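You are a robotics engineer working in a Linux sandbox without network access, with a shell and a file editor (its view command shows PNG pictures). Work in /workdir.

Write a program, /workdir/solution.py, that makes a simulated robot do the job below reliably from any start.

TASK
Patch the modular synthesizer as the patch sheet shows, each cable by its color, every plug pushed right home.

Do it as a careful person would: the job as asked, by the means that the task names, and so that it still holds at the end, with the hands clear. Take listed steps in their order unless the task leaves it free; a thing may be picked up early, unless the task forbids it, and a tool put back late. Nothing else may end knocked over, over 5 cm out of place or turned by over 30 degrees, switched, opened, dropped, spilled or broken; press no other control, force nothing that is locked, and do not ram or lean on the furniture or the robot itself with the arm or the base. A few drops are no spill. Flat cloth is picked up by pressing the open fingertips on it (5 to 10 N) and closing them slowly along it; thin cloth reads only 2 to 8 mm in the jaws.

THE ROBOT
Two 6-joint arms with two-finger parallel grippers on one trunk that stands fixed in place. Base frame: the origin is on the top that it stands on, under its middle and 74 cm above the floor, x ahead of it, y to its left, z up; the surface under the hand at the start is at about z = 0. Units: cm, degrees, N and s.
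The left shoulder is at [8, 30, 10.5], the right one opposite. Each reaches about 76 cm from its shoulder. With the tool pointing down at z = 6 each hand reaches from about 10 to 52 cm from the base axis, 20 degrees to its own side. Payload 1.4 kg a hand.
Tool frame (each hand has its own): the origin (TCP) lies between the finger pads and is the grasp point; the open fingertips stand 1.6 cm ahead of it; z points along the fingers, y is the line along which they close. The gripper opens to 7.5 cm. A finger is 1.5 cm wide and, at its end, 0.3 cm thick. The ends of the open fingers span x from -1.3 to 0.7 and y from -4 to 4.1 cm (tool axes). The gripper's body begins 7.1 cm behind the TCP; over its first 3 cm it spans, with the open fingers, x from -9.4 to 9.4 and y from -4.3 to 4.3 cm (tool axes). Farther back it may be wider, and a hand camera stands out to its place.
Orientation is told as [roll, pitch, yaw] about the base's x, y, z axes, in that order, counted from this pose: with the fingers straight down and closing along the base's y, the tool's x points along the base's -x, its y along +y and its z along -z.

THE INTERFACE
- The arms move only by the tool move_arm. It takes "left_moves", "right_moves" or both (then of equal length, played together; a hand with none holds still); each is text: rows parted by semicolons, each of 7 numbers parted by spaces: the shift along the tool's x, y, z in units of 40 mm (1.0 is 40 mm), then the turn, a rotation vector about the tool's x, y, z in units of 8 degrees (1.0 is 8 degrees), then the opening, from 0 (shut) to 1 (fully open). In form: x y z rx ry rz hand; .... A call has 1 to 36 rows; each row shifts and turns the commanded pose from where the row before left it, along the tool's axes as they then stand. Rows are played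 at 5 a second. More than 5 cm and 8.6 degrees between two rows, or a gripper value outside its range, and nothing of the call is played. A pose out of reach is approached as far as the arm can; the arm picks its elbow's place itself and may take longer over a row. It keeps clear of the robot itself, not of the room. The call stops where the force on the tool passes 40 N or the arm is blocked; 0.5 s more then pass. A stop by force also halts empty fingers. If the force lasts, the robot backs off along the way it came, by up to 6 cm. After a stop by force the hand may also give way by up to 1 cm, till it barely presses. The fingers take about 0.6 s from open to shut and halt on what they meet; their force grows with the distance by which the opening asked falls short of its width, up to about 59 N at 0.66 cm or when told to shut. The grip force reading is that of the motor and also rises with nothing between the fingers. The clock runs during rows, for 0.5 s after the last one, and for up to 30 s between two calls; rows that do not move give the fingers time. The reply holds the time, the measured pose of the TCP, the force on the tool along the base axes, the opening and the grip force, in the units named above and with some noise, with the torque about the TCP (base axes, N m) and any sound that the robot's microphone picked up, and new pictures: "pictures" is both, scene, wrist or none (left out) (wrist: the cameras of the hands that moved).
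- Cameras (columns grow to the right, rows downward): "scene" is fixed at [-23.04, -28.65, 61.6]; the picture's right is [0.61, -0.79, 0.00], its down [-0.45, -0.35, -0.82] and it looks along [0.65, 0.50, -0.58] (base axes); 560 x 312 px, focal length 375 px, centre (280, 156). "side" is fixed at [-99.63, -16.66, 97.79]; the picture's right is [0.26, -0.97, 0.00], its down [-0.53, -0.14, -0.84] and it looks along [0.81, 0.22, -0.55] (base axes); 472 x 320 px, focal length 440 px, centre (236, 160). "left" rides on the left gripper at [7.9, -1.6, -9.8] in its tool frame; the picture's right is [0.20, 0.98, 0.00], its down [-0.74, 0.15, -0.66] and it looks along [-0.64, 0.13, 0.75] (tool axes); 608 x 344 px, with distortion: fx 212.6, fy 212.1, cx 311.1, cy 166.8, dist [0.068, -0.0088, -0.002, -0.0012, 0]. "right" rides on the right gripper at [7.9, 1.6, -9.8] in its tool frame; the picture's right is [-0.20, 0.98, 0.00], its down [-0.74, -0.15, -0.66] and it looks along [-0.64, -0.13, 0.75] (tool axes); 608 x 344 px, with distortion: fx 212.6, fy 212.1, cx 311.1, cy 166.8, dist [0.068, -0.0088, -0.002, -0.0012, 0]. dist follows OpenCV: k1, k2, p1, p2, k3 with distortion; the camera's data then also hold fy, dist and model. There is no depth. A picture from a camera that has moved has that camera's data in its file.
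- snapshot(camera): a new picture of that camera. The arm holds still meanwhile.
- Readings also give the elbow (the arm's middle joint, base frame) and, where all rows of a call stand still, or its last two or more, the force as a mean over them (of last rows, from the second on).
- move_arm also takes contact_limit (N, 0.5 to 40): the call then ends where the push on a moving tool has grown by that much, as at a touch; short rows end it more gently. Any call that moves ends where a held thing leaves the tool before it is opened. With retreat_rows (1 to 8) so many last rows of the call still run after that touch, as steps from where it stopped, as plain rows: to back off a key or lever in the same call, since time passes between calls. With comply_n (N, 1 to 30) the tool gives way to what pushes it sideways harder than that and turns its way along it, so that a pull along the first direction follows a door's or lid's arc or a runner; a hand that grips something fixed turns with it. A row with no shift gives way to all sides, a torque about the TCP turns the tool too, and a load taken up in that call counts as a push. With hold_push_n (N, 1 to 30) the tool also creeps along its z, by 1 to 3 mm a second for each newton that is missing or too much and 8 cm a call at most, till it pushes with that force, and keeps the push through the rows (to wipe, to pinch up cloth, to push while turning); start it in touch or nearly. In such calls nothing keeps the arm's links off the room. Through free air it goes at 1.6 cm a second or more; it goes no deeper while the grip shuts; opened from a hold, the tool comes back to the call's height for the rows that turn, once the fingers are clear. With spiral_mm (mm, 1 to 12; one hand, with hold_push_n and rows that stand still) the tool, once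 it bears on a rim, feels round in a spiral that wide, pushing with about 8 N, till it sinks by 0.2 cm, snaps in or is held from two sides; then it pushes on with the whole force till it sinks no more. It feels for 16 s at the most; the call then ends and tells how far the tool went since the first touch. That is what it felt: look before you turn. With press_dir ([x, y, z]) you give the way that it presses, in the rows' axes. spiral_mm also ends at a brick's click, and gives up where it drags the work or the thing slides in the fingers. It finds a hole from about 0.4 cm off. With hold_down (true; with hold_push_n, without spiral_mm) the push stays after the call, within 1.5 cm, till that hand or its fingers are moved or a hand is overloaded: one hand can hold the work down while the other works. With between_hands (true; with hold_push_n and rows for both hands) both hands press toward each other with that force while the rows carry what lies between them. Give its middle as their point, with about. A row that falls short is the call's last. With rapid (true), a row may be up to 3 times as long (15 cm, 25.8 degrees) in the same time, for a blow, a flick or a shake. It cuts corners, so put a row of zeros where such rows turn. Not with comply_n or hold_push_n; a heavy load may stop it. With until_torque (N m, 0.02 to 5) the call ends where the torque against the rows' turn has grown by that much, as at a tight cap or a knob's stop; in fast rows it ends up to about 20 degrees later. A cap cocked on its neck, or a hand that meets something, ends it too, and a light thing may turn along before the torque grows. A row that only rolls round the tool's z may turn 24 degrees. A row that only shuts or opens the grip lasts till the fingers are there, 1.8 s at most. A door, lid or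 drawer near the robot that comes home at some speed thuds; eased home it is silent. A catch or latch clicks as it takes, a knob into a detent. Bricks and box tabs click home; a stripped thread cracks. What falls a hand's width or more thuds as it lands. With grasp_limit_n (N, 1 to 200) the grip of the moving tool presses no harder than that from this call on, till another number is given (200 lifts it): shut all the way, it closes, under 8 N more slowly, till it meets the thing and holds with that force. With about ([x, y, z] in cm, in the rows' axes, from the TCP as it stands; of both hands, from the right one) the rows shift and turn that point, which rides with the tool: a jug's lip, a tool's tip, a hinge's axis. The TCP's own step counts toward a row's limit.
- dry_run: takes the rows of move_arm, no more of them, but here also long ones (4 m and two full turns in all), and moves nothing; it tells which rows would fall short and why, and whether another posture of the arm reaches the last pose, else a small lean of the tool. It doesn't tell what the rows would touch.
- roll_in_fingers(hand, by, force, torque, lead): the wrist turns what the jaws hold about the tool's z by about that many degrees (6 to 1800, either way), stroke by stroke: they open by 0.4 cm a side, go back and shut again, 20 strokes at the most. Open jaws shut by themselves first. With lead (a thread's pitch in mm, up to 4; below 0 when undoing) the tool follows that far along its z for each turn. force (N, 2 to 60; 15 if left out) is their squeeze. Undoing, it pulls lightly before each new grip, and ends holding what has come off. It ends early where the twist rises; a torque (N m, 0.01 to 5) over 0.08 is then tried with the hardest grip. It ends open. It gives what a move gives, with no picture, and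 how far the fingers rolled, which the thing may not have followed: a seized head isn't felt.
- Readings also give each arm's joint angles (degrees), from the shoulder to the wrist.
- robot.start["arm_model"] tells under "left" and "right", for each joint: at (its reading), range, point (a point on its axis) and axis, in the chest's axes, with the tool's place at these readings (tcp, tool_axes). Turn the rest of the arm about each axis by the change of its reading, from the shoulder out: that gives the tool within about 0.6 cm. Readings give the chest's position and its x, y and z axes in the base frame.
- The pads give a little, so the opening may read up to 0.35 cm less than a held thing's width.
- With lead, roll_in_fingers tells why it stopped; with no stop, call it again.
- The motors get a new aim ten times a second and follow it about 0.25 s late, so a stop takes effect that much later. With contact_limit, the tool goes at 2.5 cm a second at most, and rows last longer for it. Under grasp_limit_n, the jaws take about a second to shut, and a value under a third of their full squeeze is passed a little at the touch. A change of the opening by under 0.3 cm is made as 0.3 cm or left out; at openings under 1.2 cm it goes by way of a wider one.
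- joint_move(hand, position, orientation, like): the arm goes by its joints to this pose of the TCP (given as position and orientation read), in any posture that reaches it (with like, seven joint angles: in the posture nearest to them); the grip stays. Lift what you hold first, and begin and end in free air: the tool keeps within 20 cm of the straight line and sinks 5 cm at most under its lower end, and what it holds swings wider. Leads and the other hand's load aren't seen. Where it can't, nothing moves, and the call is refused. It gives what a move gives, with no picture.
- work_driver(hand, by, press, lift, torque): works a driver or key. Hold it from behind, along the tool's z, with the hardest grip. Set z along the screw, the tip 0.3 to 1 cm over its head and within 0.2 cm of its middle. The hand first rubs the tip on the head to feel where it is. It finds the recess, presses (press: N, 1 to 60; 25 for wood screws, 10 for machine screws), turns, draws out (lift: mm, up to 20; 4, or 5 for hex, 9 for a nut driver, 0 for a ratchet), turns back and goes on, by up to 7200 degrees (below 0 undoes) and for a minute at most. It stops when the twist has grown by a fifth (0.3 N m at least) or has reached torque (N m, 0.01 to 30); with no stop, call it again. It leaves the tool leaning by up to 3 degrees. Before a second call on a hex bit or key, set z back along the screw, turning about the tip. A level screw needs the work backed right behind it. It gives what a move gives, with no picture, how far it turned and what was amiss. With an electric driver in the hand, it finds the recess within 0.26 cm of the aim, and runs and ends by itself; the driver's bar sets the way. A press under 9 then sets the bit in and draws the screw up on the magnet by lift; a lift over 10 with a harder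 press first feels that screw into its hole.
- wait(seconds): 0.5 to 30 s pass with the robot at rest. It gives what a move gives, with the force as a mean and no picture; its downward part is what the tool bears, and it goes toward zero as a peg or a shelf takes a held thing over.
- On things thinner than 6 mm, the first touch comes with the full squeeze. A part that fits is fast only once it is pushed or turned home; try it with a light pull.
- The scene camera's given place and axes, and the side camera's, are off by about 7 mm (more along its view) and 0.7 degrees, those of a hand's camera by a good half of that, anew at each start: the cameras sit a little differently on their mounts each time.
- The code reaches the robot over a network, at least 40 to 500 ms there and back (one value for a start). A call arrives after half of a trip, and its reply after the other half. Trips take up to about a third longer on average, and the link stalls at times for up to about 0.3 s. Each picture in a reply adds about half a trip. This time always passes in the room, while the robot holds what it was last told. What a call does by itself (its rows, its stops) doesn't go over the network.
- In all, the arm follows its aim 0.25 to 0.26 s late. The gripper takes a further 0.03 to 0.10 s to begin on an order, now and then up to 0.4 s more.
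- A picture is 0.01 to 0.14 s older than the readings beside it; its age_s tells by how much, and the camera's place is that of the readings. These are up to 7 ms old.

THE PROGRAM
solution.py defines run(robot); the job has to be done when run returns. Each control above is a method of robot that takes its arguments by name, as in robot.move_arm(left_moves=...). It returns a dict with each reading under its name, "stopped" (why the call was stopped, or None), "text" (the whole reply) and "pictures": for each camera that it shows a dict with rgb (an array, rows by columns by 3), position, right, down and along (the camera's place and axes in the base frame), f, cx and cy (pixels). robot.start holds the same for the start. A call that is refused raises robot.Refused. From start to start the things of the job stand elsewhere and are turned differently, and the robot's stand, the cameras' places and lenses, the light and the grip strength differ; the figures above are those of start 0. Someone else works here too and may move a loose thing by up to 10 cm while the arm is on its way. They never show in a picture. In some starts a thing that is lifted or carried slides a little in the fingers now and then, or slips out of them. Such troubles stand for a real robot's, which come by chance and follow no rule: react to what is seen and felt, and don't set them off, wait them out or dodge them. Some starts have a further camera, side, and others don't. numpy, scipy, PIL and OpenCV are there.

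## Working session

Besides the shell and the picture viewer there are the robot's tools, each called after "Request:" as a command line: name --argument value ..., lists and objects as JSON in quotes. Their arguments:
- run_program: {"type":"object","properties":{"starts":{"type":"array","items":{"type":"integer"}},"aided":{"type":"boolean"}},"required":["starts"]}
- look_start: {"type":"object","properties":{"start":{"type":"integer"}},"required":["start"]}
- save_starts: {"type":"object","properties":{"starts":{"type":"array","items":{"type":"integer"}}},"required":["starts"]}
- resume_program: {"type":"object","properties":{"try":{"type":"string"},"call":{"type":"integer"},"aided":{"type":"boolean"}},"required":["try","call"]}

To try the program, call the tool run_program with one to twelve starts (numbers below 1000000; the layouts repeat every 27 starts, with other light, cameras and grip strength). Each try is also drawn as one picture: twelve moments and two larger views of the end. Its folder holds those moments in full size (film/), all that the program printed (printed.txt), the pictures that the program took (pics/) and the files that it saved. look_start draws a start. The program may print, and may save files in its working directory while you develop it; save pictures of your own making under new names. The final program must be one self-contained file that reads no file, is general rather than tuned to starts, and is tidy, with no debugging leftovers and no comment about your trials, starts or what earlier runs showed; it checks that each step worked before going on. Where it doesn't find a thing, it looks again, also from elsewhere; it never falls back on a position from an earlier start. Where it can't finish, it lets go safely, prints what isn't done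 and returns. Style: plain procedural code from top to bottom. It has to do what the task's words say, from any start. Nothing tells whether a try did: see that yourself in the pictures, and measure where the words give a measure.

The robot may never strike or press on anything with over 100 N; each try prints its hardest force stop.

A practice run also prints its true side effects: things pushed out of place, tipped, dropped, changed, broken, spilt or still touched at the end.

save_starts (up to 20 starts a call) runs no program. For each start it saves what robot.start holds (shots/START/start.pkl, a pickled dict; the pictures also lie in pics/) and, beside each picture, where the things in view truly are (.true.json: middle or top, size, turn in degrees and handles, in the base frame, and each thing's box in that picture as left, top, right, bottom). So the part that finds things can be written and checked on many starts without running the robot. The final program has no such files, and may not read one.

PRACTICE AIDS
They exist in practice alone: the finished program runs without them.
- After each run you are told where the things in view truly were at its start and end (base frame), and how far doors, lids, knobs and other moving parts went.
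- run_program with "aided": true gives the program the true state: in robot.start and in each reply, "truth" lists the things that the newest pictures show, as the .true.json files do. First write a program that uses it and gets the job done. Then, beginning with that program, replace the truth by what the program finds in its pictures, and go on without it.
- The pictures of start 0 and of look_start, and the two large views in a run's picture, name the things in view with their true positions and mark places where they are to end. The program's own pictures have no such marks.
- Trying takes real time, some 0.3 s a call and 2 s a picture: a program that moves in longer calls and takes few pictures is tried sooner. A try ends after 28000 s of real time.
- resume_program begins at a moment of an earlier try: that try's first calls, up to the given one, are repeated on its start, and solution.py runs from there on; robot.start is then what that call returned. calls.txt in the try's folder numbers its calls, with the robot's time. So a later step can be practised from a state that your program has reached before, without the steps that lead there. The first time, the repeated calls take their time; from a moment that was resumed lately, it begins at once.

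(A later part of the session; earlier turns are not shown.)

Request:
run_program --starts '[122,123,124,125,126,127,128,129,130,131]'

```text
start 122: the program ran to its end; ended at 1290 s after 444 calls; force stops 0; side effects: none; picture: runs/044_start122/film.png
truly, at the start (base frame, cm): yellow patch cable middle [31.5, 11.0, 0.3]; yellow plug middle [25.7, 1.3, 0.6], turned -21.0 degrees; yellow plug middle [29.2, -0.1, 0.6], turned -21.0 degrees; red patch cable middle [9.7, 2.7, 0.3]; red plug middle [4.9, -7.5, 0.6], turned -16.0 degrees; red plug middle [8.6, -8.5, 0.6], turned -16.0 degrees; green patch cable middle [24.3, -14.8, 0.3]; green plug middle [11.5, -14.2, 0.6], turned -84.0 degrees; green plug middle [11.9, -18.0, 0.6], turned -84.0 degrees; blue patch cable middle [73.5, -37.4, 0.3]; blue plug middle [69.7, -48.1, 0.6], turned -9.0 degrees; blue plug middle [73.5, -48.7, 0.6], turned -9.0 degrees; white patch cable middle [57.6, -37.7, 0.3]; white plug middle [46.2, -36.6, 0.6], turned -83.0 degrees; white plug middle [46.7, -40.4, 0.6], turned -83.0 degrees; modular synthesizer middle [48.9, -16.7, 3.2], turned -43.0 degrees
truly, at the end (base frame, cm): yellow patch cable middle [40.3, -3.4, 10.7]; yellow plug middle [41.9, -10.5, 6.2], turned -107.0 degrees; yellow plug middle [33.7, -8.1, 6.3], turned -55.0 degrees; red patch cable middle [40.2, -12.2, 8.0]; red plug middle [47.4, -15.7, 6.2], turned -100.0 degrees; red plug middle [39.2, -13.3, 6.2], turned -63.0 degrees; green patch cable middle [49.5, -10.4, 10.0]; green plug middle [36.3, -10.6, 6.2], turned -33.0 degrees; green plug middle [52.9, -21.0, 6.2], turned -43.0 degrees; blue patch cable middle [55.3, -17.7, 10.2]; blue plug middle [44.7, -18.6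, 6.2], turned -56.0 degrees; blue plug middle [58.4, -26.2, 6.2], turned -50.0 degrees; white patch cable middle [58.9, -21.8, 10.3]; white plug middle [61.1, -28.7, 6.2], turned -35.0 degrees; white plug middle [50.2, -23.8, 6.2], turned -65.0 degrees

start 123: the program ran to its end; ended at 2128 s after 750 calls; force stops 0; side effects: none; picture: runs/044_start123/film.png
truly, at the start (base frame, cm): yellow patch cable middle [24.0, -15.4, 0.3]; yellow plug middle [14.0, -20.7, 0.6], turned -52.0 degrees; yellow plug middle [16.4, -23.7, 0.6], turned -52.0 degrees; red patch cable middle [16.7, -4.1, 0.3]; red plug middle [5.9, -7.5, 0.6], turned -63.0 degrees; red plug middle [7.7, -10.9, 0.6], turned -63.0 degrees; green patch cable middle [27.1, 17.0, 0.3]; green plug middle [16.9, 9.2, 0.6], turned -44.0 degrees; green plug middle [19.6, 6.6, 0.6], turned -44.0 degrees; blue patch cable middle [73.1, -46.4, 0.3]; blue plug middle [61.8, -46.2, 0.6], turned -81.0 degrees; blue plug middle [62.3, -49.9, 0.6], turned -81.0 degrees; white patch cable middle [57.7, -35.7, 0.3]; white plug middle [48.2, -42.1, 0.6], turned -42.0 degrees; white plug middle [51.0, -44.7, 0.6], turned -42.0 degrees; modular synthesizer middle [47.1, -14.6, 3.2], turned -48.0 degrees
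truly, at the end (base frame, cm): yellow patch cable middle [36.6, -10.0, 7.1]; yellow plug middle [32.6, -4.8, 6.2], turned -56.0 degrees; yellow plug middle [40.5, -7.9, 6.2], turned -18.0 degrees; red patch cable middle [45.8, -15.5, 9.2]; red plug middle [45.6, -13.5, 6.3], turned -58.0 degrees; red plug middle [37.7, -10.5, 6.2], turned -65.0 degrees; green patch cable middle [46.0, -8.9, 9.8]; green plug middle [50.7, -19.2, 6.2], turned -82.0 degrees; green plug middle [35.0, -7.5, 6.2], turned -63.0 degrees; blue patch cable middle [53.8, -16.9, 10.0]; blue plug middle [42.7, -16.1, 6.2], turned -69.0 degrees; blue plug middle [55.8, -24.8, 6.2], turned 2.0 degrees; white patch cable middle [54.2, -25.1, 9.0]; white plug middle [47.8, -21.8, 6.2], turned -56.0 degrees; white plug middle [58.2, -27.5, 6.2], turned 71.0 degrees

start 124: the program ran to its end; ended at 1651 s after 578 calls; force stops 2, the hardest at 141 N; side effects: none; picture: runs/044_start124/film.png
truly, at the start (base frame, cm): yellow patch cable middle [27.0, -17.3, 0.3]; yellow plug middle [17.9, -24.0, 0.6], turned -44.0 degrees; yellow plug middle [20.5, -26.5, 0.6], turned -45.0 degrees; red patch cable middle [10.6, -2.9, 0.3]; red plug middle [2.5, -10.8, 0.6], turned -37.0 degrees; red plug middle [5.5, -13.0, 0.6], turned -37.0 degrees; green patch cable middle [23.3, 16.1, 0.3]; green plug middle [19.0, 4.1, 0.6], turned -11.0 degrees; green plug middle [22.7, 3.3, 0.6], turned -11.0 degrees; blue patch cable middle [69.6, -41.6, 0.3]; blue plug middle [63.2, -51.0, 0.6], turned -24.0 degrees; blue plug middle [66.7, -52.6, 0.6], turned -24.0 degrees; white patch cable middle [55.4, -42.3, 0.3]; white plug middle [44.8, -46.3, 0.6], turned -60.0 degrees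; white plug middle [46.8, -49.6, 0.6], turned -60.0 degrees; patch sheet middle [53.6, 1.4, 13.3], turned -46.0 degrees
truly, at the end (base frame, cm): yellow patch cable middle [40.1, -4.0, 9.2]; yellow plug middle [41.7, -10.8, 6.2], turned 125.0 degrees; yellow plug middle [33.6, -8.0, 6.2], turned -46.0 degrees; red patch cable middle [45.5, -9.2, 11.0]; red plug middle [46.9, -16.2, 6.2], turned -88.0 degrees; red plug middle [38.9, -13.5, 6.2], turned -66.0 degrees; green patch cable middle [49.1, -10.7, 12.1]; green plug middle [36.1, -10.6, 6.2], turned -50.0 degrees; green plug middle [52.2, -21.7, 6.2], turned -46.0 degrees; blue patch cable middle [53.3, -21.6, 11.6]; blue plug middle [57.5, -27.2, 6.2], turned 35.0 degrees; blue plug middle [44.2, -18.9, 6.2], turned 54.0 degrees; white patch cable middle [58.3, -23.2, 14.0]; white plug middle [49.4, -24.4, 6.2], turned -82.0 degrees; white plug middle [60.0, -29.8, 6.2], turned -37.0 degrees

start 125: the program ran to its end; ended at 1273 s after 471 calls; force stops 0; side effects: none; picture: runs/044_start125/film.png
truly, at the start (base frame, cm): yellow patch cable middle [26.5, -7.6, 0.3]; yellow plug middle [15.2, -7.8, 0.6], turned -79.0 degrees; yellow plug middle [16.0, -11.6, 0.6], turned -79.0 degrees; red patch cable middle [22.4, 19.2, 0.3]; red plug middle [12.0, 14.8, 0.6], turned -58.0 degrees; red plug middle [14.0, 11.6, 0.6], turned -58.0 degrees; green patch cable middle [22.9, 5.8, 0.3]; green plug middle [10.4, 2.9, 0.6], turned -68.0 degrees; green plug middle [11.8, -0.6, 0.6], turned -68.0 degrees; blue patch cable middle [64.9, -38.7, 0.3]; blue plug middle [56.0, -45.7, 0.6], turned -42.0 degrees; blue plug middle [58.8, -48.3, 0.6], turned -42.0 degrees; white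 patch cable middle [58.5, -29.2, 0.3]; white plug middle [47.5, -31.3, 0.6], turned -47.0 degrees; white plug middle [50.0, -34.1, 0.6], turned -47.0 degrees; modular synthesizer middle [46.2, -9.7, 3.2], turned -52.0 degrees
truly, at the end (base frame, cm): yellow patch cable middle [40.2, -1.7, 7.7]; yellow plug middle [40.0, -2.6, 6.2], turned 170.0 degrees; yellow plug middle [32.2, 1.0, 6.2], turned -49.0 degrees; red patch cable middle [41.3, -4.8, 8.8]; red plug middle [44.7, -8.5, 6.2], turned 114.0 degrees; red plug middle [37.0, -5.0, 6.2], turned -50.0 degrees; green patch cable middle [38.5, -5.5, 7.5]; green plug middle [34.5, -1.8, 6.2], turned -29.0 degrees; green plug middle [49.4, -14.4, 6.2], turned 75.0 degrees; blue patch cable middle [51.1, -12.5, 8.6]; blue plug middle [54.2, -20.4, 6.2], turned -80.0 degrees; blue plug middle [41.7, -10.9, 6.2], turned -45.0 degrees; white patch cable middle [50.6, -22.9, 6.5]; white plug middle [56.5, -23.2, 6.2], turned -58.0 degrees; white plug middle [46.4, -16.9, 6.2], turned -73.0 degrees

start 126: the program ran to its end; ended at 1264 s after 436 calls; force stops 0; side effects: none; picture: runs/044_start126/film.png
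truly, at the start (base frame, cm): yellow patch cable middle [34.2, 18.9, 0.3]; yellow plug middle [24.2, 13.6, 0.6], turned -50.0 degrees; yellow plug middle [26.6, 10.5, 0.6], turned -52.0 degrees; red patch cable middle [47.0, 29.2, 0.4]; red plug middle [38.4, 36.7, 0.6], turned -117.0 degrees; red plug middle [36.2, 32.8, 0.6], turned -121.0 degrees; green patch cable middle [43.3, 29.0, 0.4]; green plug middle [30.6, 27.4, 0.6], turned -74.0 degrees; green plug middle [31.6, 23.8, 0.6], turned -75.0 degrees; blue patch cable middle [53.2, -47.0, 0.3]; blue plug middle [42.2, -44.1, 0.6], turned -95.0 degrees; blue plug middle [41.9, -47.9, 0.6], turned -95.0 degrees; white patch cable middle [33.0, -32.6, 0.3]; white plug middle [24.2, -25.5, 0.6], turned -120.0 degrees; white plug middle [22.3, -28.7, 0.6], turned -120.0 degrees; modular synthesizer middle [49.0, -5.3, 3.2], turned -89.0 degrees
truly, at the end (base frame, cm): yellow patch cable middle [44.1, 8.4, 7.7]; yellow plug middle [48.5, 4.0, 6.2], turned -153.0 degrees; yellow plug middle [44.5, 11.6, 6.2], turned -113.0 degrees; red patch cable middle [45.3, 5.3, 8.8]; red plug middle [44.6, 4.0, 6.2], turned -110.0 degrees; red plug middle [48.5, -3.5, 6.2], turned 89.0 degrees; green patch cable middle [45.7, 2.6, 8.9]; green plug middle [48.6, -11.1, 6.2], turned -148.0 degrees; green plug middle [44.5, 8.0, 6.2], turned -105.0 degrees; blue patch cable middle [52.8, -9.3, 10.0]; blue plug middle [44.6, -3.6, 6.2], turned -45.0 degrees; blue plug middle [48.7, -18.7, 6.2], turned -13.0 degrees; white patch cable middle [48.8, -18.9, 8.6]; white plug middle [48.8, -22.3, 6.2], turned -179.0 degrees; white plug middle [44.7, -11.2, 6.2], turned -59.0 degrees

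start 127: the program ran to its end; ended at 1419 s after 485 calls; force stops 0; side effects: none; picture: runs/044_start127/film.png
truly, at the start (base frame, cm): yellow patch cable middle [25.1, 1.7, 0.4]; yellow plug middle [18.1, -7.2, 0.6], turned -26.0 degrees; yellow plug middle [21.5, -9.0, 0.6], turned -31.0 degrees; red patch cable middle [8.9, 3.5, 0.3]; red plug middle [5.3, -6.5, 0.6], turned -25.0 degrees; red plug middle [8.8, -8.1, 0.6], turned -25.0 degrees; green patch cable middle [24.6, 8.7, 0.3]; green plug middle [12.1, 6.0, 0.6], turned -72.0 degrees; green plug middle [12.8, 4.3, 0.6], turned -75.0 degrees; blue patch cable middle [67.7, -42.3, 0.3]; blue plug middle [56.7, -45.3, 0.6], turned -65.0 degrees; blue plug middle [58.3, -48.7, 0.6], turned -65.0 degrees; white patch cable middle [52.3, -35.2, 0.3]; white plug middle [41.1, -37.2, 0.6], turned -70.0 degrees; white plug middle [42.4, -40.8, 0.6], turned -70.0 degrees; modular synthesizer middle [46.8, -10.6, 3.2], turned -49.0 degrees
truly, at the end (base frame, cm): yellow patch cable middle [36.4, -3.9, 7.7]; yellow plug middle [40.3, -3.7, 6.2], turned -86.0 degrees; red patch cable middle [37.0, -4.8, 8.5]; red plug middle [45.3, -9.5, 6.2], turned -53.0 degrees; green patch cable middle [40.4, -9.0, 8.5]; green plug middle [50.3, -15.2, 6.2], turned -177.0 degrees; blue patch cable middle [53.5, -12.1, 9.6]; blue plug middle [42.4, -12.0, 6.2], turned -52.0 degrees; blue plug middle [55.3, -20.9, 6.2], turned -76.0 degrees; white patch cable middle [56.2, -17.0, 10.4]; white plug middle [57.7, -23.7, 6.2], turned -76.0 degrees; white plug middle [47.4, -17.8, 6.2], turned -46.0 degrees

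start 128: the program ran to its end; ended at 1238 s after 446 calls; force stops 0; side effects: none; picture: runs/044_start128/film.png
truly, at the start (base frame, cm): yellow patch cable middle [33.6, -14.4, 0.3]; yellow plug middle [24.4, -14.8, 0.6], turned -107.0 degrees; yellow plug middle [23.2, -18.4, 0.6], turned -107.0 degrees; red patch cable middle [41.8, 17.5, 0.3]; red plug middle [30.9, 14.6, 0.6], turned -65.0 degrees; red plug middle [32.5, 11.1, 0.6], turned -65.0 degrees; green patch cable middle [36.8, -5.5, 0.3]; green plug middle [24.3, -3.0, 0.6], turned -96.0 degrees; green plug middle [24.0, -6.8, 0.6], turned -96.0 degrees; blue patch cable middle [32.9, -59.2, 0.3]; blue plug middle [22.8, -54.3, 0.6], turned -107.0 degrees; blue plug middle [21.7, -57.7, 0.6], turned -104.0 degrees; white patch cable middle [42.6, -62.3, 0.3]; white plug middle [33.2, -55.9, 0.6], turned -116.0 degrees; white plug middle [31.7, -59.4, 0.6], turned -115.0 degrees; modular synthesizer middle [48.2, -28.3, 3.2], turned -87.0 degrees
truly, at the end (base frame, cm): yellow patch cable middle [42.8, -12.6, 7.1]; yellow plug middle [47.3, -18.9, 6.2], turned -71.0 degrees; yellow plug middle [43.1, -11.5, 6.2], turned -64.0 degrees; red patch cable middle [44.1, -24.4, 8.1]; red plug middle [47.8, -26.5, 6.2], turned 96.0 degrees; red plug middle [43.5, -19.2, 6.2], turned -81.0 degrees; green patch cable middle [49.8, -23.2, 9.1]; green plug middle [43.3, -15.2, 6.2], turned -76.0 degrees; green plug middle [48.2, -34.1, 6.2], turned -76.0 degrees; blue patch cable middle [46.2, -30.2, 8.7]; blue plug middle [43.8, -26.7, 6.2], turned -85.0 degrees; blue plug middle [48.5, -41.7, 6.2], turned 81.0 degrees; white patch cable middle [51.0, -41.7, 8.8];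 white plug middle [44.3, -34.3, 6.2], turned -87.0 degrees; white plug middle [48.8, -45.3, 6.2], turned -87.0 degrees

start 129: the program ran to its end; ended at 1901 s after 610 calls; force stops 0; side effects: none; picture: runs/044_start129/film.png
truly, at the start (base frame, cm): yellow patch cable middle [31.0, 23.6, 0.3]; yellow plug middle [19.8, 22.1, 0.6], turned -73.0 degrees; yellow plug middle [20.9, 18.4, 0.6], turned -73.0 degrees; red patch cable middle [50.4, 48.4, 0.4]; red plug middle [40.4, 53.8, 0.6], turned -109.0 degrees; red plug middle [39.3, 50.1, 0.6], turned -109.0 degrees; green patch cable middle [40.0, 44.9, 0.3]; green plug middle [28.6, 39.2, 0.6], turned -55.0 degrees; green plug middle [30.8, 36.1, 0.6], turned -55.0 degrees; blue patch cable middle [33.2, -23.3, 0.3]; blue plug middle [22.3, -19.2, 0.6], turned -84.0 degrees; blue plug middle [22.7, -23.0, 0.6], turned -84.0 degrees; white patch cable middle [51.3, -20.7, 0.3]; white plug middle [40.1, -19.2, 0.6], turned -88.0 degrees; white plug middle [40.2, -23.0, 0.6], turned -88.0 degrees; modular synthesizer middle [48.9, 5.0, 3.2], turned -88.0 degrees
truly, at the end (base frame, cm): yellow patch cable middle [51.6, 22.1, 9.6]; yellow plug middle [44.1, 21.9, 6.2], turned -88.0 degrees; yellow plug middle [48.7, 14.7, 6.2], turned -96.0 degrees; red patch cable middle [45.8, 14.7, 8.2]; red plug middle [49.5, 7.1, 6.2], turned -138.0 degrees; red plug middle [44.8, 14.3, 6.2], turned -98.0 degrees; green patch cable middle [46.0, 12.7, 8.2]; green plug middle [50.2, -0.4, 6.2], turned -33.0 degrees; blue patch cable middle [47.7, 1.4, 8.4]; blue plug middle [51.0, -8.0, 6.2], turned -71.0 degrees; blue plug middle [45.6, 6.7, 6.2], turned -61.0 degrees; white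 patch cable middle [55.5, -4.5, 11.8]; white plug middle [46.3, -0.8, 6.3], turned -61.0 degrees; white plug middle [51.4, -11.6, 6.2], turned -39.0 degrees

start 130: the program ran to its end; ended at 1900 s after 667 calls; force stops 0; side effects: none; picture: runs/044_start130/film.png
truly, at the start (base frame, cm): yellow patch cable middle [30.3, -11.9, 2.1]; yellow plug middle [19.8, -8.9, 0.6], turned -73.0 degrees; yellow plug middle [20.9, -12.5, 0.6], turned -72.0 degrees; red patch cable middle [20.7, 19.1, 0.3]; red plug middle [9.5, 17.7, 0.6], turned -73.0 degrees; red plug middle [10.6, 14.1, 0.6], turned -73.0 degrees; green patch cable middle [21.4, 5.0, 0.3]; green plug middle [11.9, -3.6, 0.6], turned -39.0 degrees; green plug middle [14.8, -6.0, 0.6], turned -39.0 degrees; blue patch cable middle [64.2, -24.2, 0.3]; blue plug middle [57.6, -33.5, 0.6], turned -22.0 degrees; blue plug middle [61.1, -35.0, 0.6], turned -22.0 degrees; white patch cable middle [54.2, -31.7, 0.3]; white plug middle [45.2, -38.5, 0.6], turned -46.0 degrees; white plug middle [47.9, -41.2, 0.6], turned -46.0 degrees; modular synthesizer middle [40.4, -9.1, 3.2], turned -45.0 degrees
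truly, at the end (base frame, cm): yellow patch cable middle [30.2, -5.2, 6.8]; yellow plug middle [33.5, -2.7, 6.2], turned -94.0 degrees; red patch cable middle [34.4, -7.4, 8.4]; red plug middle [38.9, -8.1, 6.2], turned 94.0 degrees; red plug middle [30.7, -5.5, 6.3], turned 4.0 degrees; green patch cable middle [32.3, -5.3, 9.4]; green plug middle [44.2, -13.5, 6.2], turned 153.0 degrees; blue patch cable middle [47.2, -10.4, 8.9]; blue plug middle [36.1, -10.9, 6.2], turned -93.0 degrees; blue plug middle [49.6, -18.9, 6.2], turned -45.0 degrees; white patch cable middle [43.5, -18.7, 6.8]; white plug middle [52.1, -21.5, 6.2], turned -115.0 degrees; white plug middle [41.4, -16.3, 6.2], turned -86.0 degrees

start 131: the program ran to its end; ended at 1984 s after 714 calls; force stops 1, the hardest at 44 N; side effects: none; picture: runs/044_start131/film.png
truly, at the start (base frame, cm): yellow patch cable middle [47.8, 30.9, 0.3]; yellow plug middle [38.9, 37.1, 0.6], turned -126.0 degrees; yellow plug middle [36.6, 34.0, 0.6], turned -126.0 degrees; red patch cable middle [74.3, 45.9, 0.3]; red plug middle [64.9, 52.2, 0.6], turned -114.0 degrees; red plug middle [63.3, 48.7, 0.6], turned -114.0 degrees; green patch cable middle [55.8, 31.1, 0.3]; green plug middle [50.6, 41.0, 0.6], turned -170.0 degrees; green plug middle [46.9, 40.3, 0.6], turned -170.0 degrees; blue patch cable middle [11.5, -0.6, 0.3]; blue plug middle [11.0, 10.6, 0.6], turned -165.0 degrees; blue plug middle [7.3, 10.0, 0.6], turned -167.0 degrees; white patch cable middle [17.9, -9.4, 0.4]; white plug middle [16.6, 2.1, 0.6], turned -163.0 degrees; white plug middle [11.9, 0.3, 0.7], turned -160.0 degrees; patch sheet middle [53.1, -4.5, 13.3], turned -135.0 degrees
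truly, at the end (base frame, cm): yellow patch cable middle [47.2, 22.2, 6.5]; red patch cable middle [50.2, 11.9, 9.5]; green patch cable middle [44.0, 17.2, 7.4]; green plug middle [37.2, 5.0, 6.2], turned -130.0 degrees; blue patch cable middle [35.9, 8.1, 7.4]; blue plug middle [39.9, 13.1, 6.2], turned -109.0 degrees; blue plug middle [31.7, -0.3, 6.2], turned 1.0 degrees; white patch cable middle [38.0, 2.2, 9.9]; white plug middle [34.5, 7.8, 6.2], turned -137.0 degrees; white plug middle [40.8, 11.9, 6.4], turned 139.0 degrees
Not done: the white plug in input 2 of the AMPLIFIER.
```

```bash
cd /workdir; ls runs/044_start124; grep -n -i -E "stop|limit" runs/044_start124/calls.txt | head; sed -n 1,3p runs/044_start124/calls.txt; cat runs/044_start124/printed.txt | head -3; ls runs/044_start124/film runs/044_start131/film | tr '\n' ' '; grep -n "joint_move" runs/044_start124/calls.txt runs/044_start131/calls.txt
```

```text
calls.txt
film
film.png
pics
printed.txt
solution.py
1 0.1 s snapshot
2 1.6 s snapshot
3 8.5 s move_arm
runs/044_start124/film: 00_0s.png 01_86s.png 02_224s.png 03_393s.png 04_577s.png 05_725s.png 06_879s.png 07_981s.png 08_1145s.png 09_1273s.png 10_1441s.png 11_1651s.png  runs/044_start131/film: 00_0s.png 01_91s.png 02_344s.png 03_579s.png 04_922s.png 05_1203s.png 06_1488s.png 07_1690s.png 08_1925s.png 09_1946s.png 10_1971s.png 11_1984s.png runs/044_start124/calls.txt:276:276 745.5 s joint_move
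runs/044_start124/calls.txt:326:326 861.0 s joint_move
runs/044_start124/calls.txt:360:360 957.5 s joint_move
runs/044_start131/calls.txt:31:31 84.0 s joint_move
runs/044_start131/calls.txt:204:204 548.3 s joint_move
runs/044_start131/calls.txt:217:217 577.0 s joint_move
runs/044_start131/calls.txt:230:230 604.8 s joint_move
runs/044_start131/calls.txt:622:622 1907.9 s joint_move
runs/044_start131/calls.txt:626:626 1911.2 s joint_move
runs/044_start131/calls.txt:628:628 1913.2 s joint_move
runs/044_start131/calls.txt:632:632 1916.3 s joint_move
runs/044_start131/calls.txt:634:634 1918.1 s joint_move
runs/044_start131/calls.txt:638:638 1921.2 s joint_move
runs/044_start131/calls.txt:640:640 1922.9 s joint_move
runs/044_start131/calls.txt:644:644 1926.1 s joint_move
runs/044_start131/calls.txt:646:646 1927.9 s joint_move
runs/044_start131/calls.txt:650:650 1931.0 s joint_move
runs/044_start131/calls.txt:652:652 1932.7 s joint_move
runs/044_start131/calls.txt:656:656 1935.9 s joint_move
runs/044_start131/calls.txt:658:658 1937.7 s joint_move
runs/044_start131/calls.txt:661:661 1940.3 s joint_move
runs/044_start131/calls.txt:664:664 1942.6 s joint_move
runs/044_start131/calls.txt:666:666 1944.4 s joint_move
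runs/044_start131/calls.txt:670:670 1947.5 s joint_move
runs/044_start131/calls.txt:672:672 1949.2 s joint_move
runs/044_start131/calls.txt:676:676 1952.3 s joint_move
runs/044_start131/calls.txt:678:678 1954.0 s joint_move
runs/044_start131/calls.txt:682:682 1957.1 s joint_move
runs/044_start131/calls.txt:684:684 1958.9 s joint_move
runs/044_start131/calls.txt:688:688 1962.0 s joint_move
runs/044_start131/calls.txt:690:690 1963.8 s joint_move
runs/044_start131/calls.txt:694:694 1966.9 s joint_move
runs/044_start131/calls.txt:696:696 1968.6 s joint_move
runs/044_start131/calls.txt:700:700 1971.8 s joint_move
runs/044_start131/calls.txt:702:702 1973.6 s joint_move
runs/044_start131/calls.txt:706:706 1976.8 s joint_move
runs/044_start131/calls.txt:708:708 1978.6 s joint_move
runs/044_start131/calls.txt:711:711 1981.2 s joint_move
runs/044_start131/calls.txt:713:713 1983.1 s joint_move
```

View /workdir/runs/044_start131/film.png

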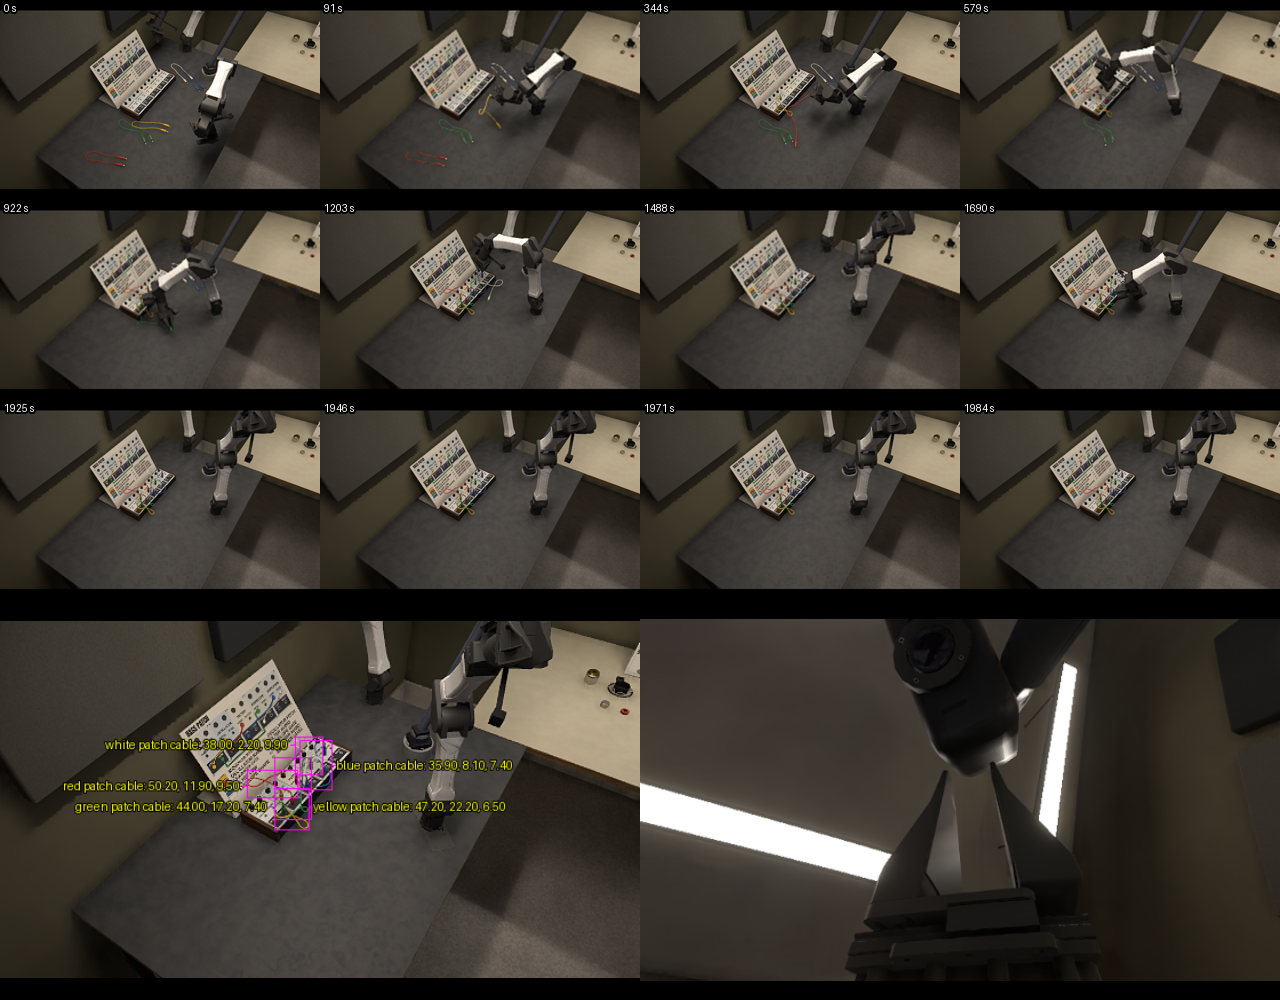

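```bash
cd /workdir; ls runs | tail -15; ls runs/044_start124 runs/044_start131 | head -30; cat src/g_move.py
```

```text
042_start97
042_start99
043_start55
043_start7
043_start99
044_start122
044_start123
044_start124
044_start125
044_start126
044_start127
044_start128
044_start129
044_start130
044_start131
runs/044_start124:
calls.txt
film
film.png
pics
printed.txt
solution.py

runs/044_start131:
calls.txt
film
film.png
pics
printed.txt
solution.py
# ---------------------------------------------------------------- moving

FRICTION = np.array([0.35, 1.3, 1.1, 1.35, 1.1, 1.1])  # degrees by which a joint trails its aim, to begin with
FINE = np.array([0.06, 0.06, 0.08, 0.12, 0.12, 0.3])  # degrees within which a joint counts as there
AIM_LOW, AIM_HIGH = JOINT_LOW + [0, -25, 0, 1.5, -6, 1.5], JOINT_HIGH + [0, 0, 0, -1.5, 6, -1.5]
FULL_SQUEEZE, LIGHT_SQUEEZE = 200, 12  # N; in a light grip a plug can turn between the pads


def take_reply(reply):
    world.reply = reply
    world.snapped |= "snap" in str(reply.get("heard"))
    for arm in ARMS:
        R = Rotation.from_euler("xyz", reply[f"{arm.name}_orientation"], degrees=True).as_matrix() @ TOOL_DOWN
        q = joints_of(arm.drawn, np.array(reply[f"{arm.name}_position"], float), R)
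        if arm.q is not None:
            forget_passing(arm, np.maximum(np.abs(q - arm.q) - 0.1, 0))
        arm.q, arm.width = q, reply[f"{arm.name}_grip_width"]


def rows_between(arm, a, b, speed):
    """Postures from a to b, close enough for one row each."""
    count = 1
    while True:
        path = between(a, b, count)
        p, R = tool_pose(arm, np.vstack([a, path]))
        turned = length(turn_of(np.swapaxes(R[:-1], 1, 2) @ R[1:]))
        excess = max(length(np.diff(p, axis=0)).max() / 4.6, turned.max() / 8.2) / speed
        if excess <= 1:
            return list(path)
        count = max(count + 1, int(count * excess))


def play(arm, aims, speed=1.0, picture=False):
    """Commands the joints through aims; tells whether all of it was played."""
    aims = [arm.aim, *np.clip(aims, AIM_LOW, AIM_HIGH)]
    path = [q for a, b in zip(aims, aims[1:]) for q in rows_between(arm, a, b, speed)]
    while path:
        part, path = path[:36], path[36:]
        p, R = tool_pose(arm, np.array([arm.aim, *part]))
        shifts = np.einsum("nab,na->nb", R[:-1], np.diff(p, axis=0)) / 4
        turns = turn_of(np.swapaxes(R[:-1], 1, 2) @ R[1:]) / 8
        rows = "; ".join(" ".join(f"{x:.5f}" for x in (*s, *t, arm.gap / FULL_GAP)) for s, t in zip(shifts, turns))
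        reply = world.robot.move_arm(**{f"{arm.name}_moves": rows}, grasp_limit_n=arm.squeeze,
                                     pictures="wrist" if picture and not path else "none")
        take_reply(reply)
        arm.aim = part[-1]
        if reply["stopped"] or "out of reach" in reply["text"]:
            arm.aim, arm.in_step = arm.q, False
            return False
    return True


def get_in_step(arm):
    """After a stop the robot's commanded pose isn't known exactly; a joint move sets it anew."""
    if arm.in_step:
        return
    q = np.clip(arm.q, JOINT_LOW + 1, JOINT_HIGH - 1)
    p, R = tool_pose(arm.drawn, q)
    orientation = Rotation.from_matrix(R @ TOOL_DOWN).as_euler("xyz", degrees=True)
    try:
        take_reply(world.robot.joint_move(hand=arm.name, position=p.tolist(), orientation=orientation.tolist(),
                                          like=list(world.reply[f"{arm.name}_joint angles"])))
        arm.aim, arm.in_step = q, True
    except world.robot.Refused:
        pass


def at_ease(arm, q):
    """The aim at which the joints stay at the readings q."""
    return q + arm.lag.mean(0)


def follow(arm, path, speed=1.0, picture=False, learn=True, pushes=None):
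    """Leads the joints' readings along path, each aim ahead by what friction and any downward push (N) take."""
    start, at, way, aim = arm.q, arm.q, np.zeros(6), at_ease(arm, arm.q)
    aims = []
    for q, push in zip(path, np.zeros(len(path)) if pushes is None else pushes):
        moving = np.abs(q - at) > FINE
        way = np.where(moving, np.sign(q - at), way)
        lag = np.where(way > 0, arm.lag[1], arm.lag[0])
        load = joint_torques(arm, q, tool_pose(arm, q)[0], -push * UP) / STIFFNESS
        if np.abs(q - at).max() > 4 and not push:
            aims.append(np.where(moving, at + lag, aim))
        aim = np.where(moving, q + lag, aim)
        aims.append(aim + load)
        arm.way = np.clip(arm.way + np.where(moving, q - at, 0) / 0.15, -1, 1)
        at = np.where(moving, q, at)
    if not play(arm, [*aims, aims[-1], aims[-1], at_ease(arm, path[-1]) + load], speed, picture):
        raise RuntimeError("the arm was stopped")
    if learn and pushes is None:
        stuck = np.abs(arm.q - start) < np.minimum(FINE, np.abs(at - start) / 2)
        change = 0.7 * np.clip(at - arm.q + 0.1 * way * stuck, -0.5, 0.5)
        arm.lag = np.clip(arm.lag + change * [way < 0, way > 0], FRICTION * [[-2.5], [-1]], FRICTION * [[1], [2.5]])


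def bear(arm, p, R, pushes):
    """Leads the tool through true poses, as far as it can reach them, pushing down all the while."""
    q = joints_of(arm, p, R)
    fit = joint_room(q) > -1
    if not fit.any():
        raise RuntimeError("a pose is out of reach")
    follow(arm, [as_read(arm, posture) for posture in q[fit]], pushes=np.broadcast_to(pushes, len(q))[fit])


def line_to(arm, p, R):
    """Readings along the straight way of the tool from where it is to a true pose."""
    here, axes = true_pose(arm)
    swing = turn_of(R @ axes.T)
    shares = between(0, 1, int(max(length(p - here) / 1.2, length(swing) / 4)) + 1)
    path = joints_of(arm, here + (p - here) * shares, np.array([turn(swing * s) for s in shares]) @ axes)
    if joint_room(path[-1]) < -1:
        raise RuntimeError("a pose is out of reach")
    return [as_read(arm, q) for q in path]


def reach(arm, p, R):
    """Brings the tool to a true pose, even against the pull of a cord."""
    path = line_to(arm, p, R)
    follow(arm, path, speed=0.35)
    for _ in range(3):
        if length(true_pose(arm)[0] - p) > 0.25:
            behind = np.clip(path[-1] - arm.q, -2 * FRICTION, 2 * FRICTION) * [1, 0.5, 0.5, 1, 1, 1]
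            loosen = np.sign(behind) * (np.abs(behind) > FINE) * np.ptp(arm.lag, axis=0) / 2
            play(arm, [arm.aim + behind + loosen] * 3 + [arm.aim + behind])


def joint_ways(arm, point):
    """How a point of the hand moves for each degree of each joint."""
    points, axes, _, _ = joint_lines(arm, true_joints(arm))
    return np.radians(np.cross(axes, point - points))


def nudge(arm, point, shift):
    """Shifts a point of the hand a little, by the three joints that do it most finely."""
    joints = [1, 3, 4]
    ways = joint_ways(arm, point)[joints]
    change = np.zeros(6)
    change[joints] = np.linalg.solve(ways @ ways.T + 1e-4 * np.eye(3), ways @ shift)
    follow(arm, [as_read(arm, true_joints(arm) + change)])


def press(arm, point, steps):
    """Bears on something with a point of the hand, by aiming the soft joints beyond where they can get.

    Each step lowers the point by the shoulder, strokes it sideways by the base joint (cm) and pushes down (N).
    """
    sideways, downward = joint_ways(arm, point)[:2]
    aims = []
    for sink, stroke, push in steps:
        turns = np.array([stroke / length(sideways), sink / -downward[2], 0, 0, 0, 0])
        torques = joint_torques(arm, true_joints(arm), point, np.sign(stroke) * unit(sideways) - push * UP)
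        aims.append(at_ease(arm, arm.q) + turns + np.sign(turns) * np.ptp(arm.lag, axis=0) / 2 + torques / STIFFNESS)
    return play(arm, aims)


def relax(arm, picture=False):
    play(arm, [at_ease(arm, arm.q)] * 2, picture=picture)


def way_out(R):
    """The direction, upwards for the most part, in which open fingers leave a plug."""
    return unit(UP - R[..., 1] * R[..., 2, 1, None] - 0.4 * R[..., 2])


def withdraw(arm, distance):
    """Lifts the hand, if need be drawing it in as well; not if something is caught in the jaws and would be dragged."""
    get_in_step(arm)
    if arm.width < arm.gap - 0.6:
        grip(arm, arm.gap)
    if arm.width < arm.gap - 0.6:
        raise InterruptedError(f"something has caught in the {arm.name} hand")
    p, R = true_pose(arm)
    ends = p + distance * unit(way_out(R) + np.array([0, 0.5, 1, -0.5])[:, None] * unit((arm.base - p) * [1, 1, 0]))
    best = np.argmax(np.minimum(joint_room(joints_of(arm, ends, R)), 1))
    follow(arm, line_to(arm, ends[best], R), speed=0.45, learn=False)


def grip(arm, gap, picture=False, squeeze=FULL_SQUEEZE):
    arm.gap, arm.squeeze = gap, squeeze
    play(arm, [arm.aim], picture=picture)


def travel(arm, goals, picture=False):
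    """Goes through free air to the first of the true postures that there is a way to, and returns its index."""
    get_in_step(arm)
    for index, goal in enumerate(goals):
        path = plan_path(arm, true_joints(arm), goal)
        if path:
            follow(arm, [as_read(arm, q) for q in path], picture=picture)
            return index
    raise RuntimeError("found no free way")


def park(arm):
    """Raises an arm out of the other's way, pointing as far aside as the wall allows."""
    yaws = np.arange(75, -61, -15) * arm.side
    q = np.array([(yaw, -12, 50, 10, 0, 0) for yaw in yaws], float)
    centres, radii = robot_balls(arm, q, FULL_GAP)
    q = q[np.argsort(np.maximum(3 - (room_distance(centres, 21) - radii).min(1), 0), kind="stable")]
    arm.at_rest, arm.parked = arm_rods(arm, q[travel(arm, q)]), True


def take_turn(arm):
    """Only one arm works at a time."""
    if not other(arm).parked:
        park(other(arm))
    arm.parked = False
```

```bash
cd /workdir; cat runs/044_start124/printed.txt | head; sed -n '262,285p;318,330p;352,364p' runs/044_start124/calls.txt | cut -c1-200; echo; sed -n '606,640p' runs/044_start131/calls.txt | cut -c1-200
```

```text
262 711.5 s move_arm
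263 717.6 s move_arm
264 720.1 s move_arm
265 721.4 s move_arm
266 722.6 s move_arm
267 725.0 s move_arm
268 725.2 s snapshot
269 728.3 s move_arm
270 732.7 s move_arm
271 738.7 s move_arm
272 740.0 s move_arm
273 740.9 s move_arm
274 744.0 s move_arm
275 744.1 s snapshot
276 745.5 s joint_move
277 747.4 s move_arm
278 751.8 s move_arm
279 755.3 s move_arm
280 763.8 s move_arm
281 765.1 s move_arm
282 765.9 s move_arm
283 768.6 s move_arm
284 768.8 s snapshot
285 771.1 s move_arm
318 845.5 s move_arm
319 846.3 s move_arm
320 849.0 s move_arm
321 849.2 s snapshot
322 852.4 s move_arm
323 855.7 s move_arm
324 859.8 s move_arm
325 860.0 s snapshot
326 861.0 s joint_move
327 862.7 s move_arm
328 865.5 s move_arm
329 870.2 s move_arm
330 873.5 s move_arm
352 931.0 s move_arm
353 933.2 s move_arm
354 941.5 s move_arm
355 942.8 s move_arm
356 943.1 s snapshot
357 945.5 s move_arm
358 952.0 s move_arm
359 956.5 s move_arm
360 957.5 s joint_move
361 958.6 s move_arm
362 959.6 s move_arm
363 962.1 s move_arm
364 962.3 s snapshot

606 1825.1 s move_arm
607 1829.4 s move_arm
608 1836.5 s move_arm
609 1841.8 s move_arm
610 1846.6 s move_arm
611 1851.3 s move_arm
612 1857.0 s move_arm
613 1863.0 s move_arm
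614 1869.2 s move_arm
615 1875.0 s move_arm
616 1880.5 s move_arm
617 1884.3 s move_arm
618 1891.7 s move_arm
619 1899.8 s move_arm
620 1901.1 s move_arm
621 1907.0 s move_arm
622 1907.9 s joint_move
623 1908.8 s move_arm
624 1909.8 s move_arm
625 1910.0 s snapshot
626 1911.2 s joint_move
627 1912.3 s move_arm
628 1913.2 s joint_move
629 1914.1 s move_arm
630 1914.9 s move_arm
631 1915.1 s snapshot
632 1916.3 s joint_move
633 1917.2 s move_arm
634 1918.1 s joint_move
635 1919.0 s move_arm
636 1919.8 s move_arm
637 1920.0 s snapshot
638 1921.2 s joint_move
639 1922.0 s move_arm
640 1922.9 s joint_move
```

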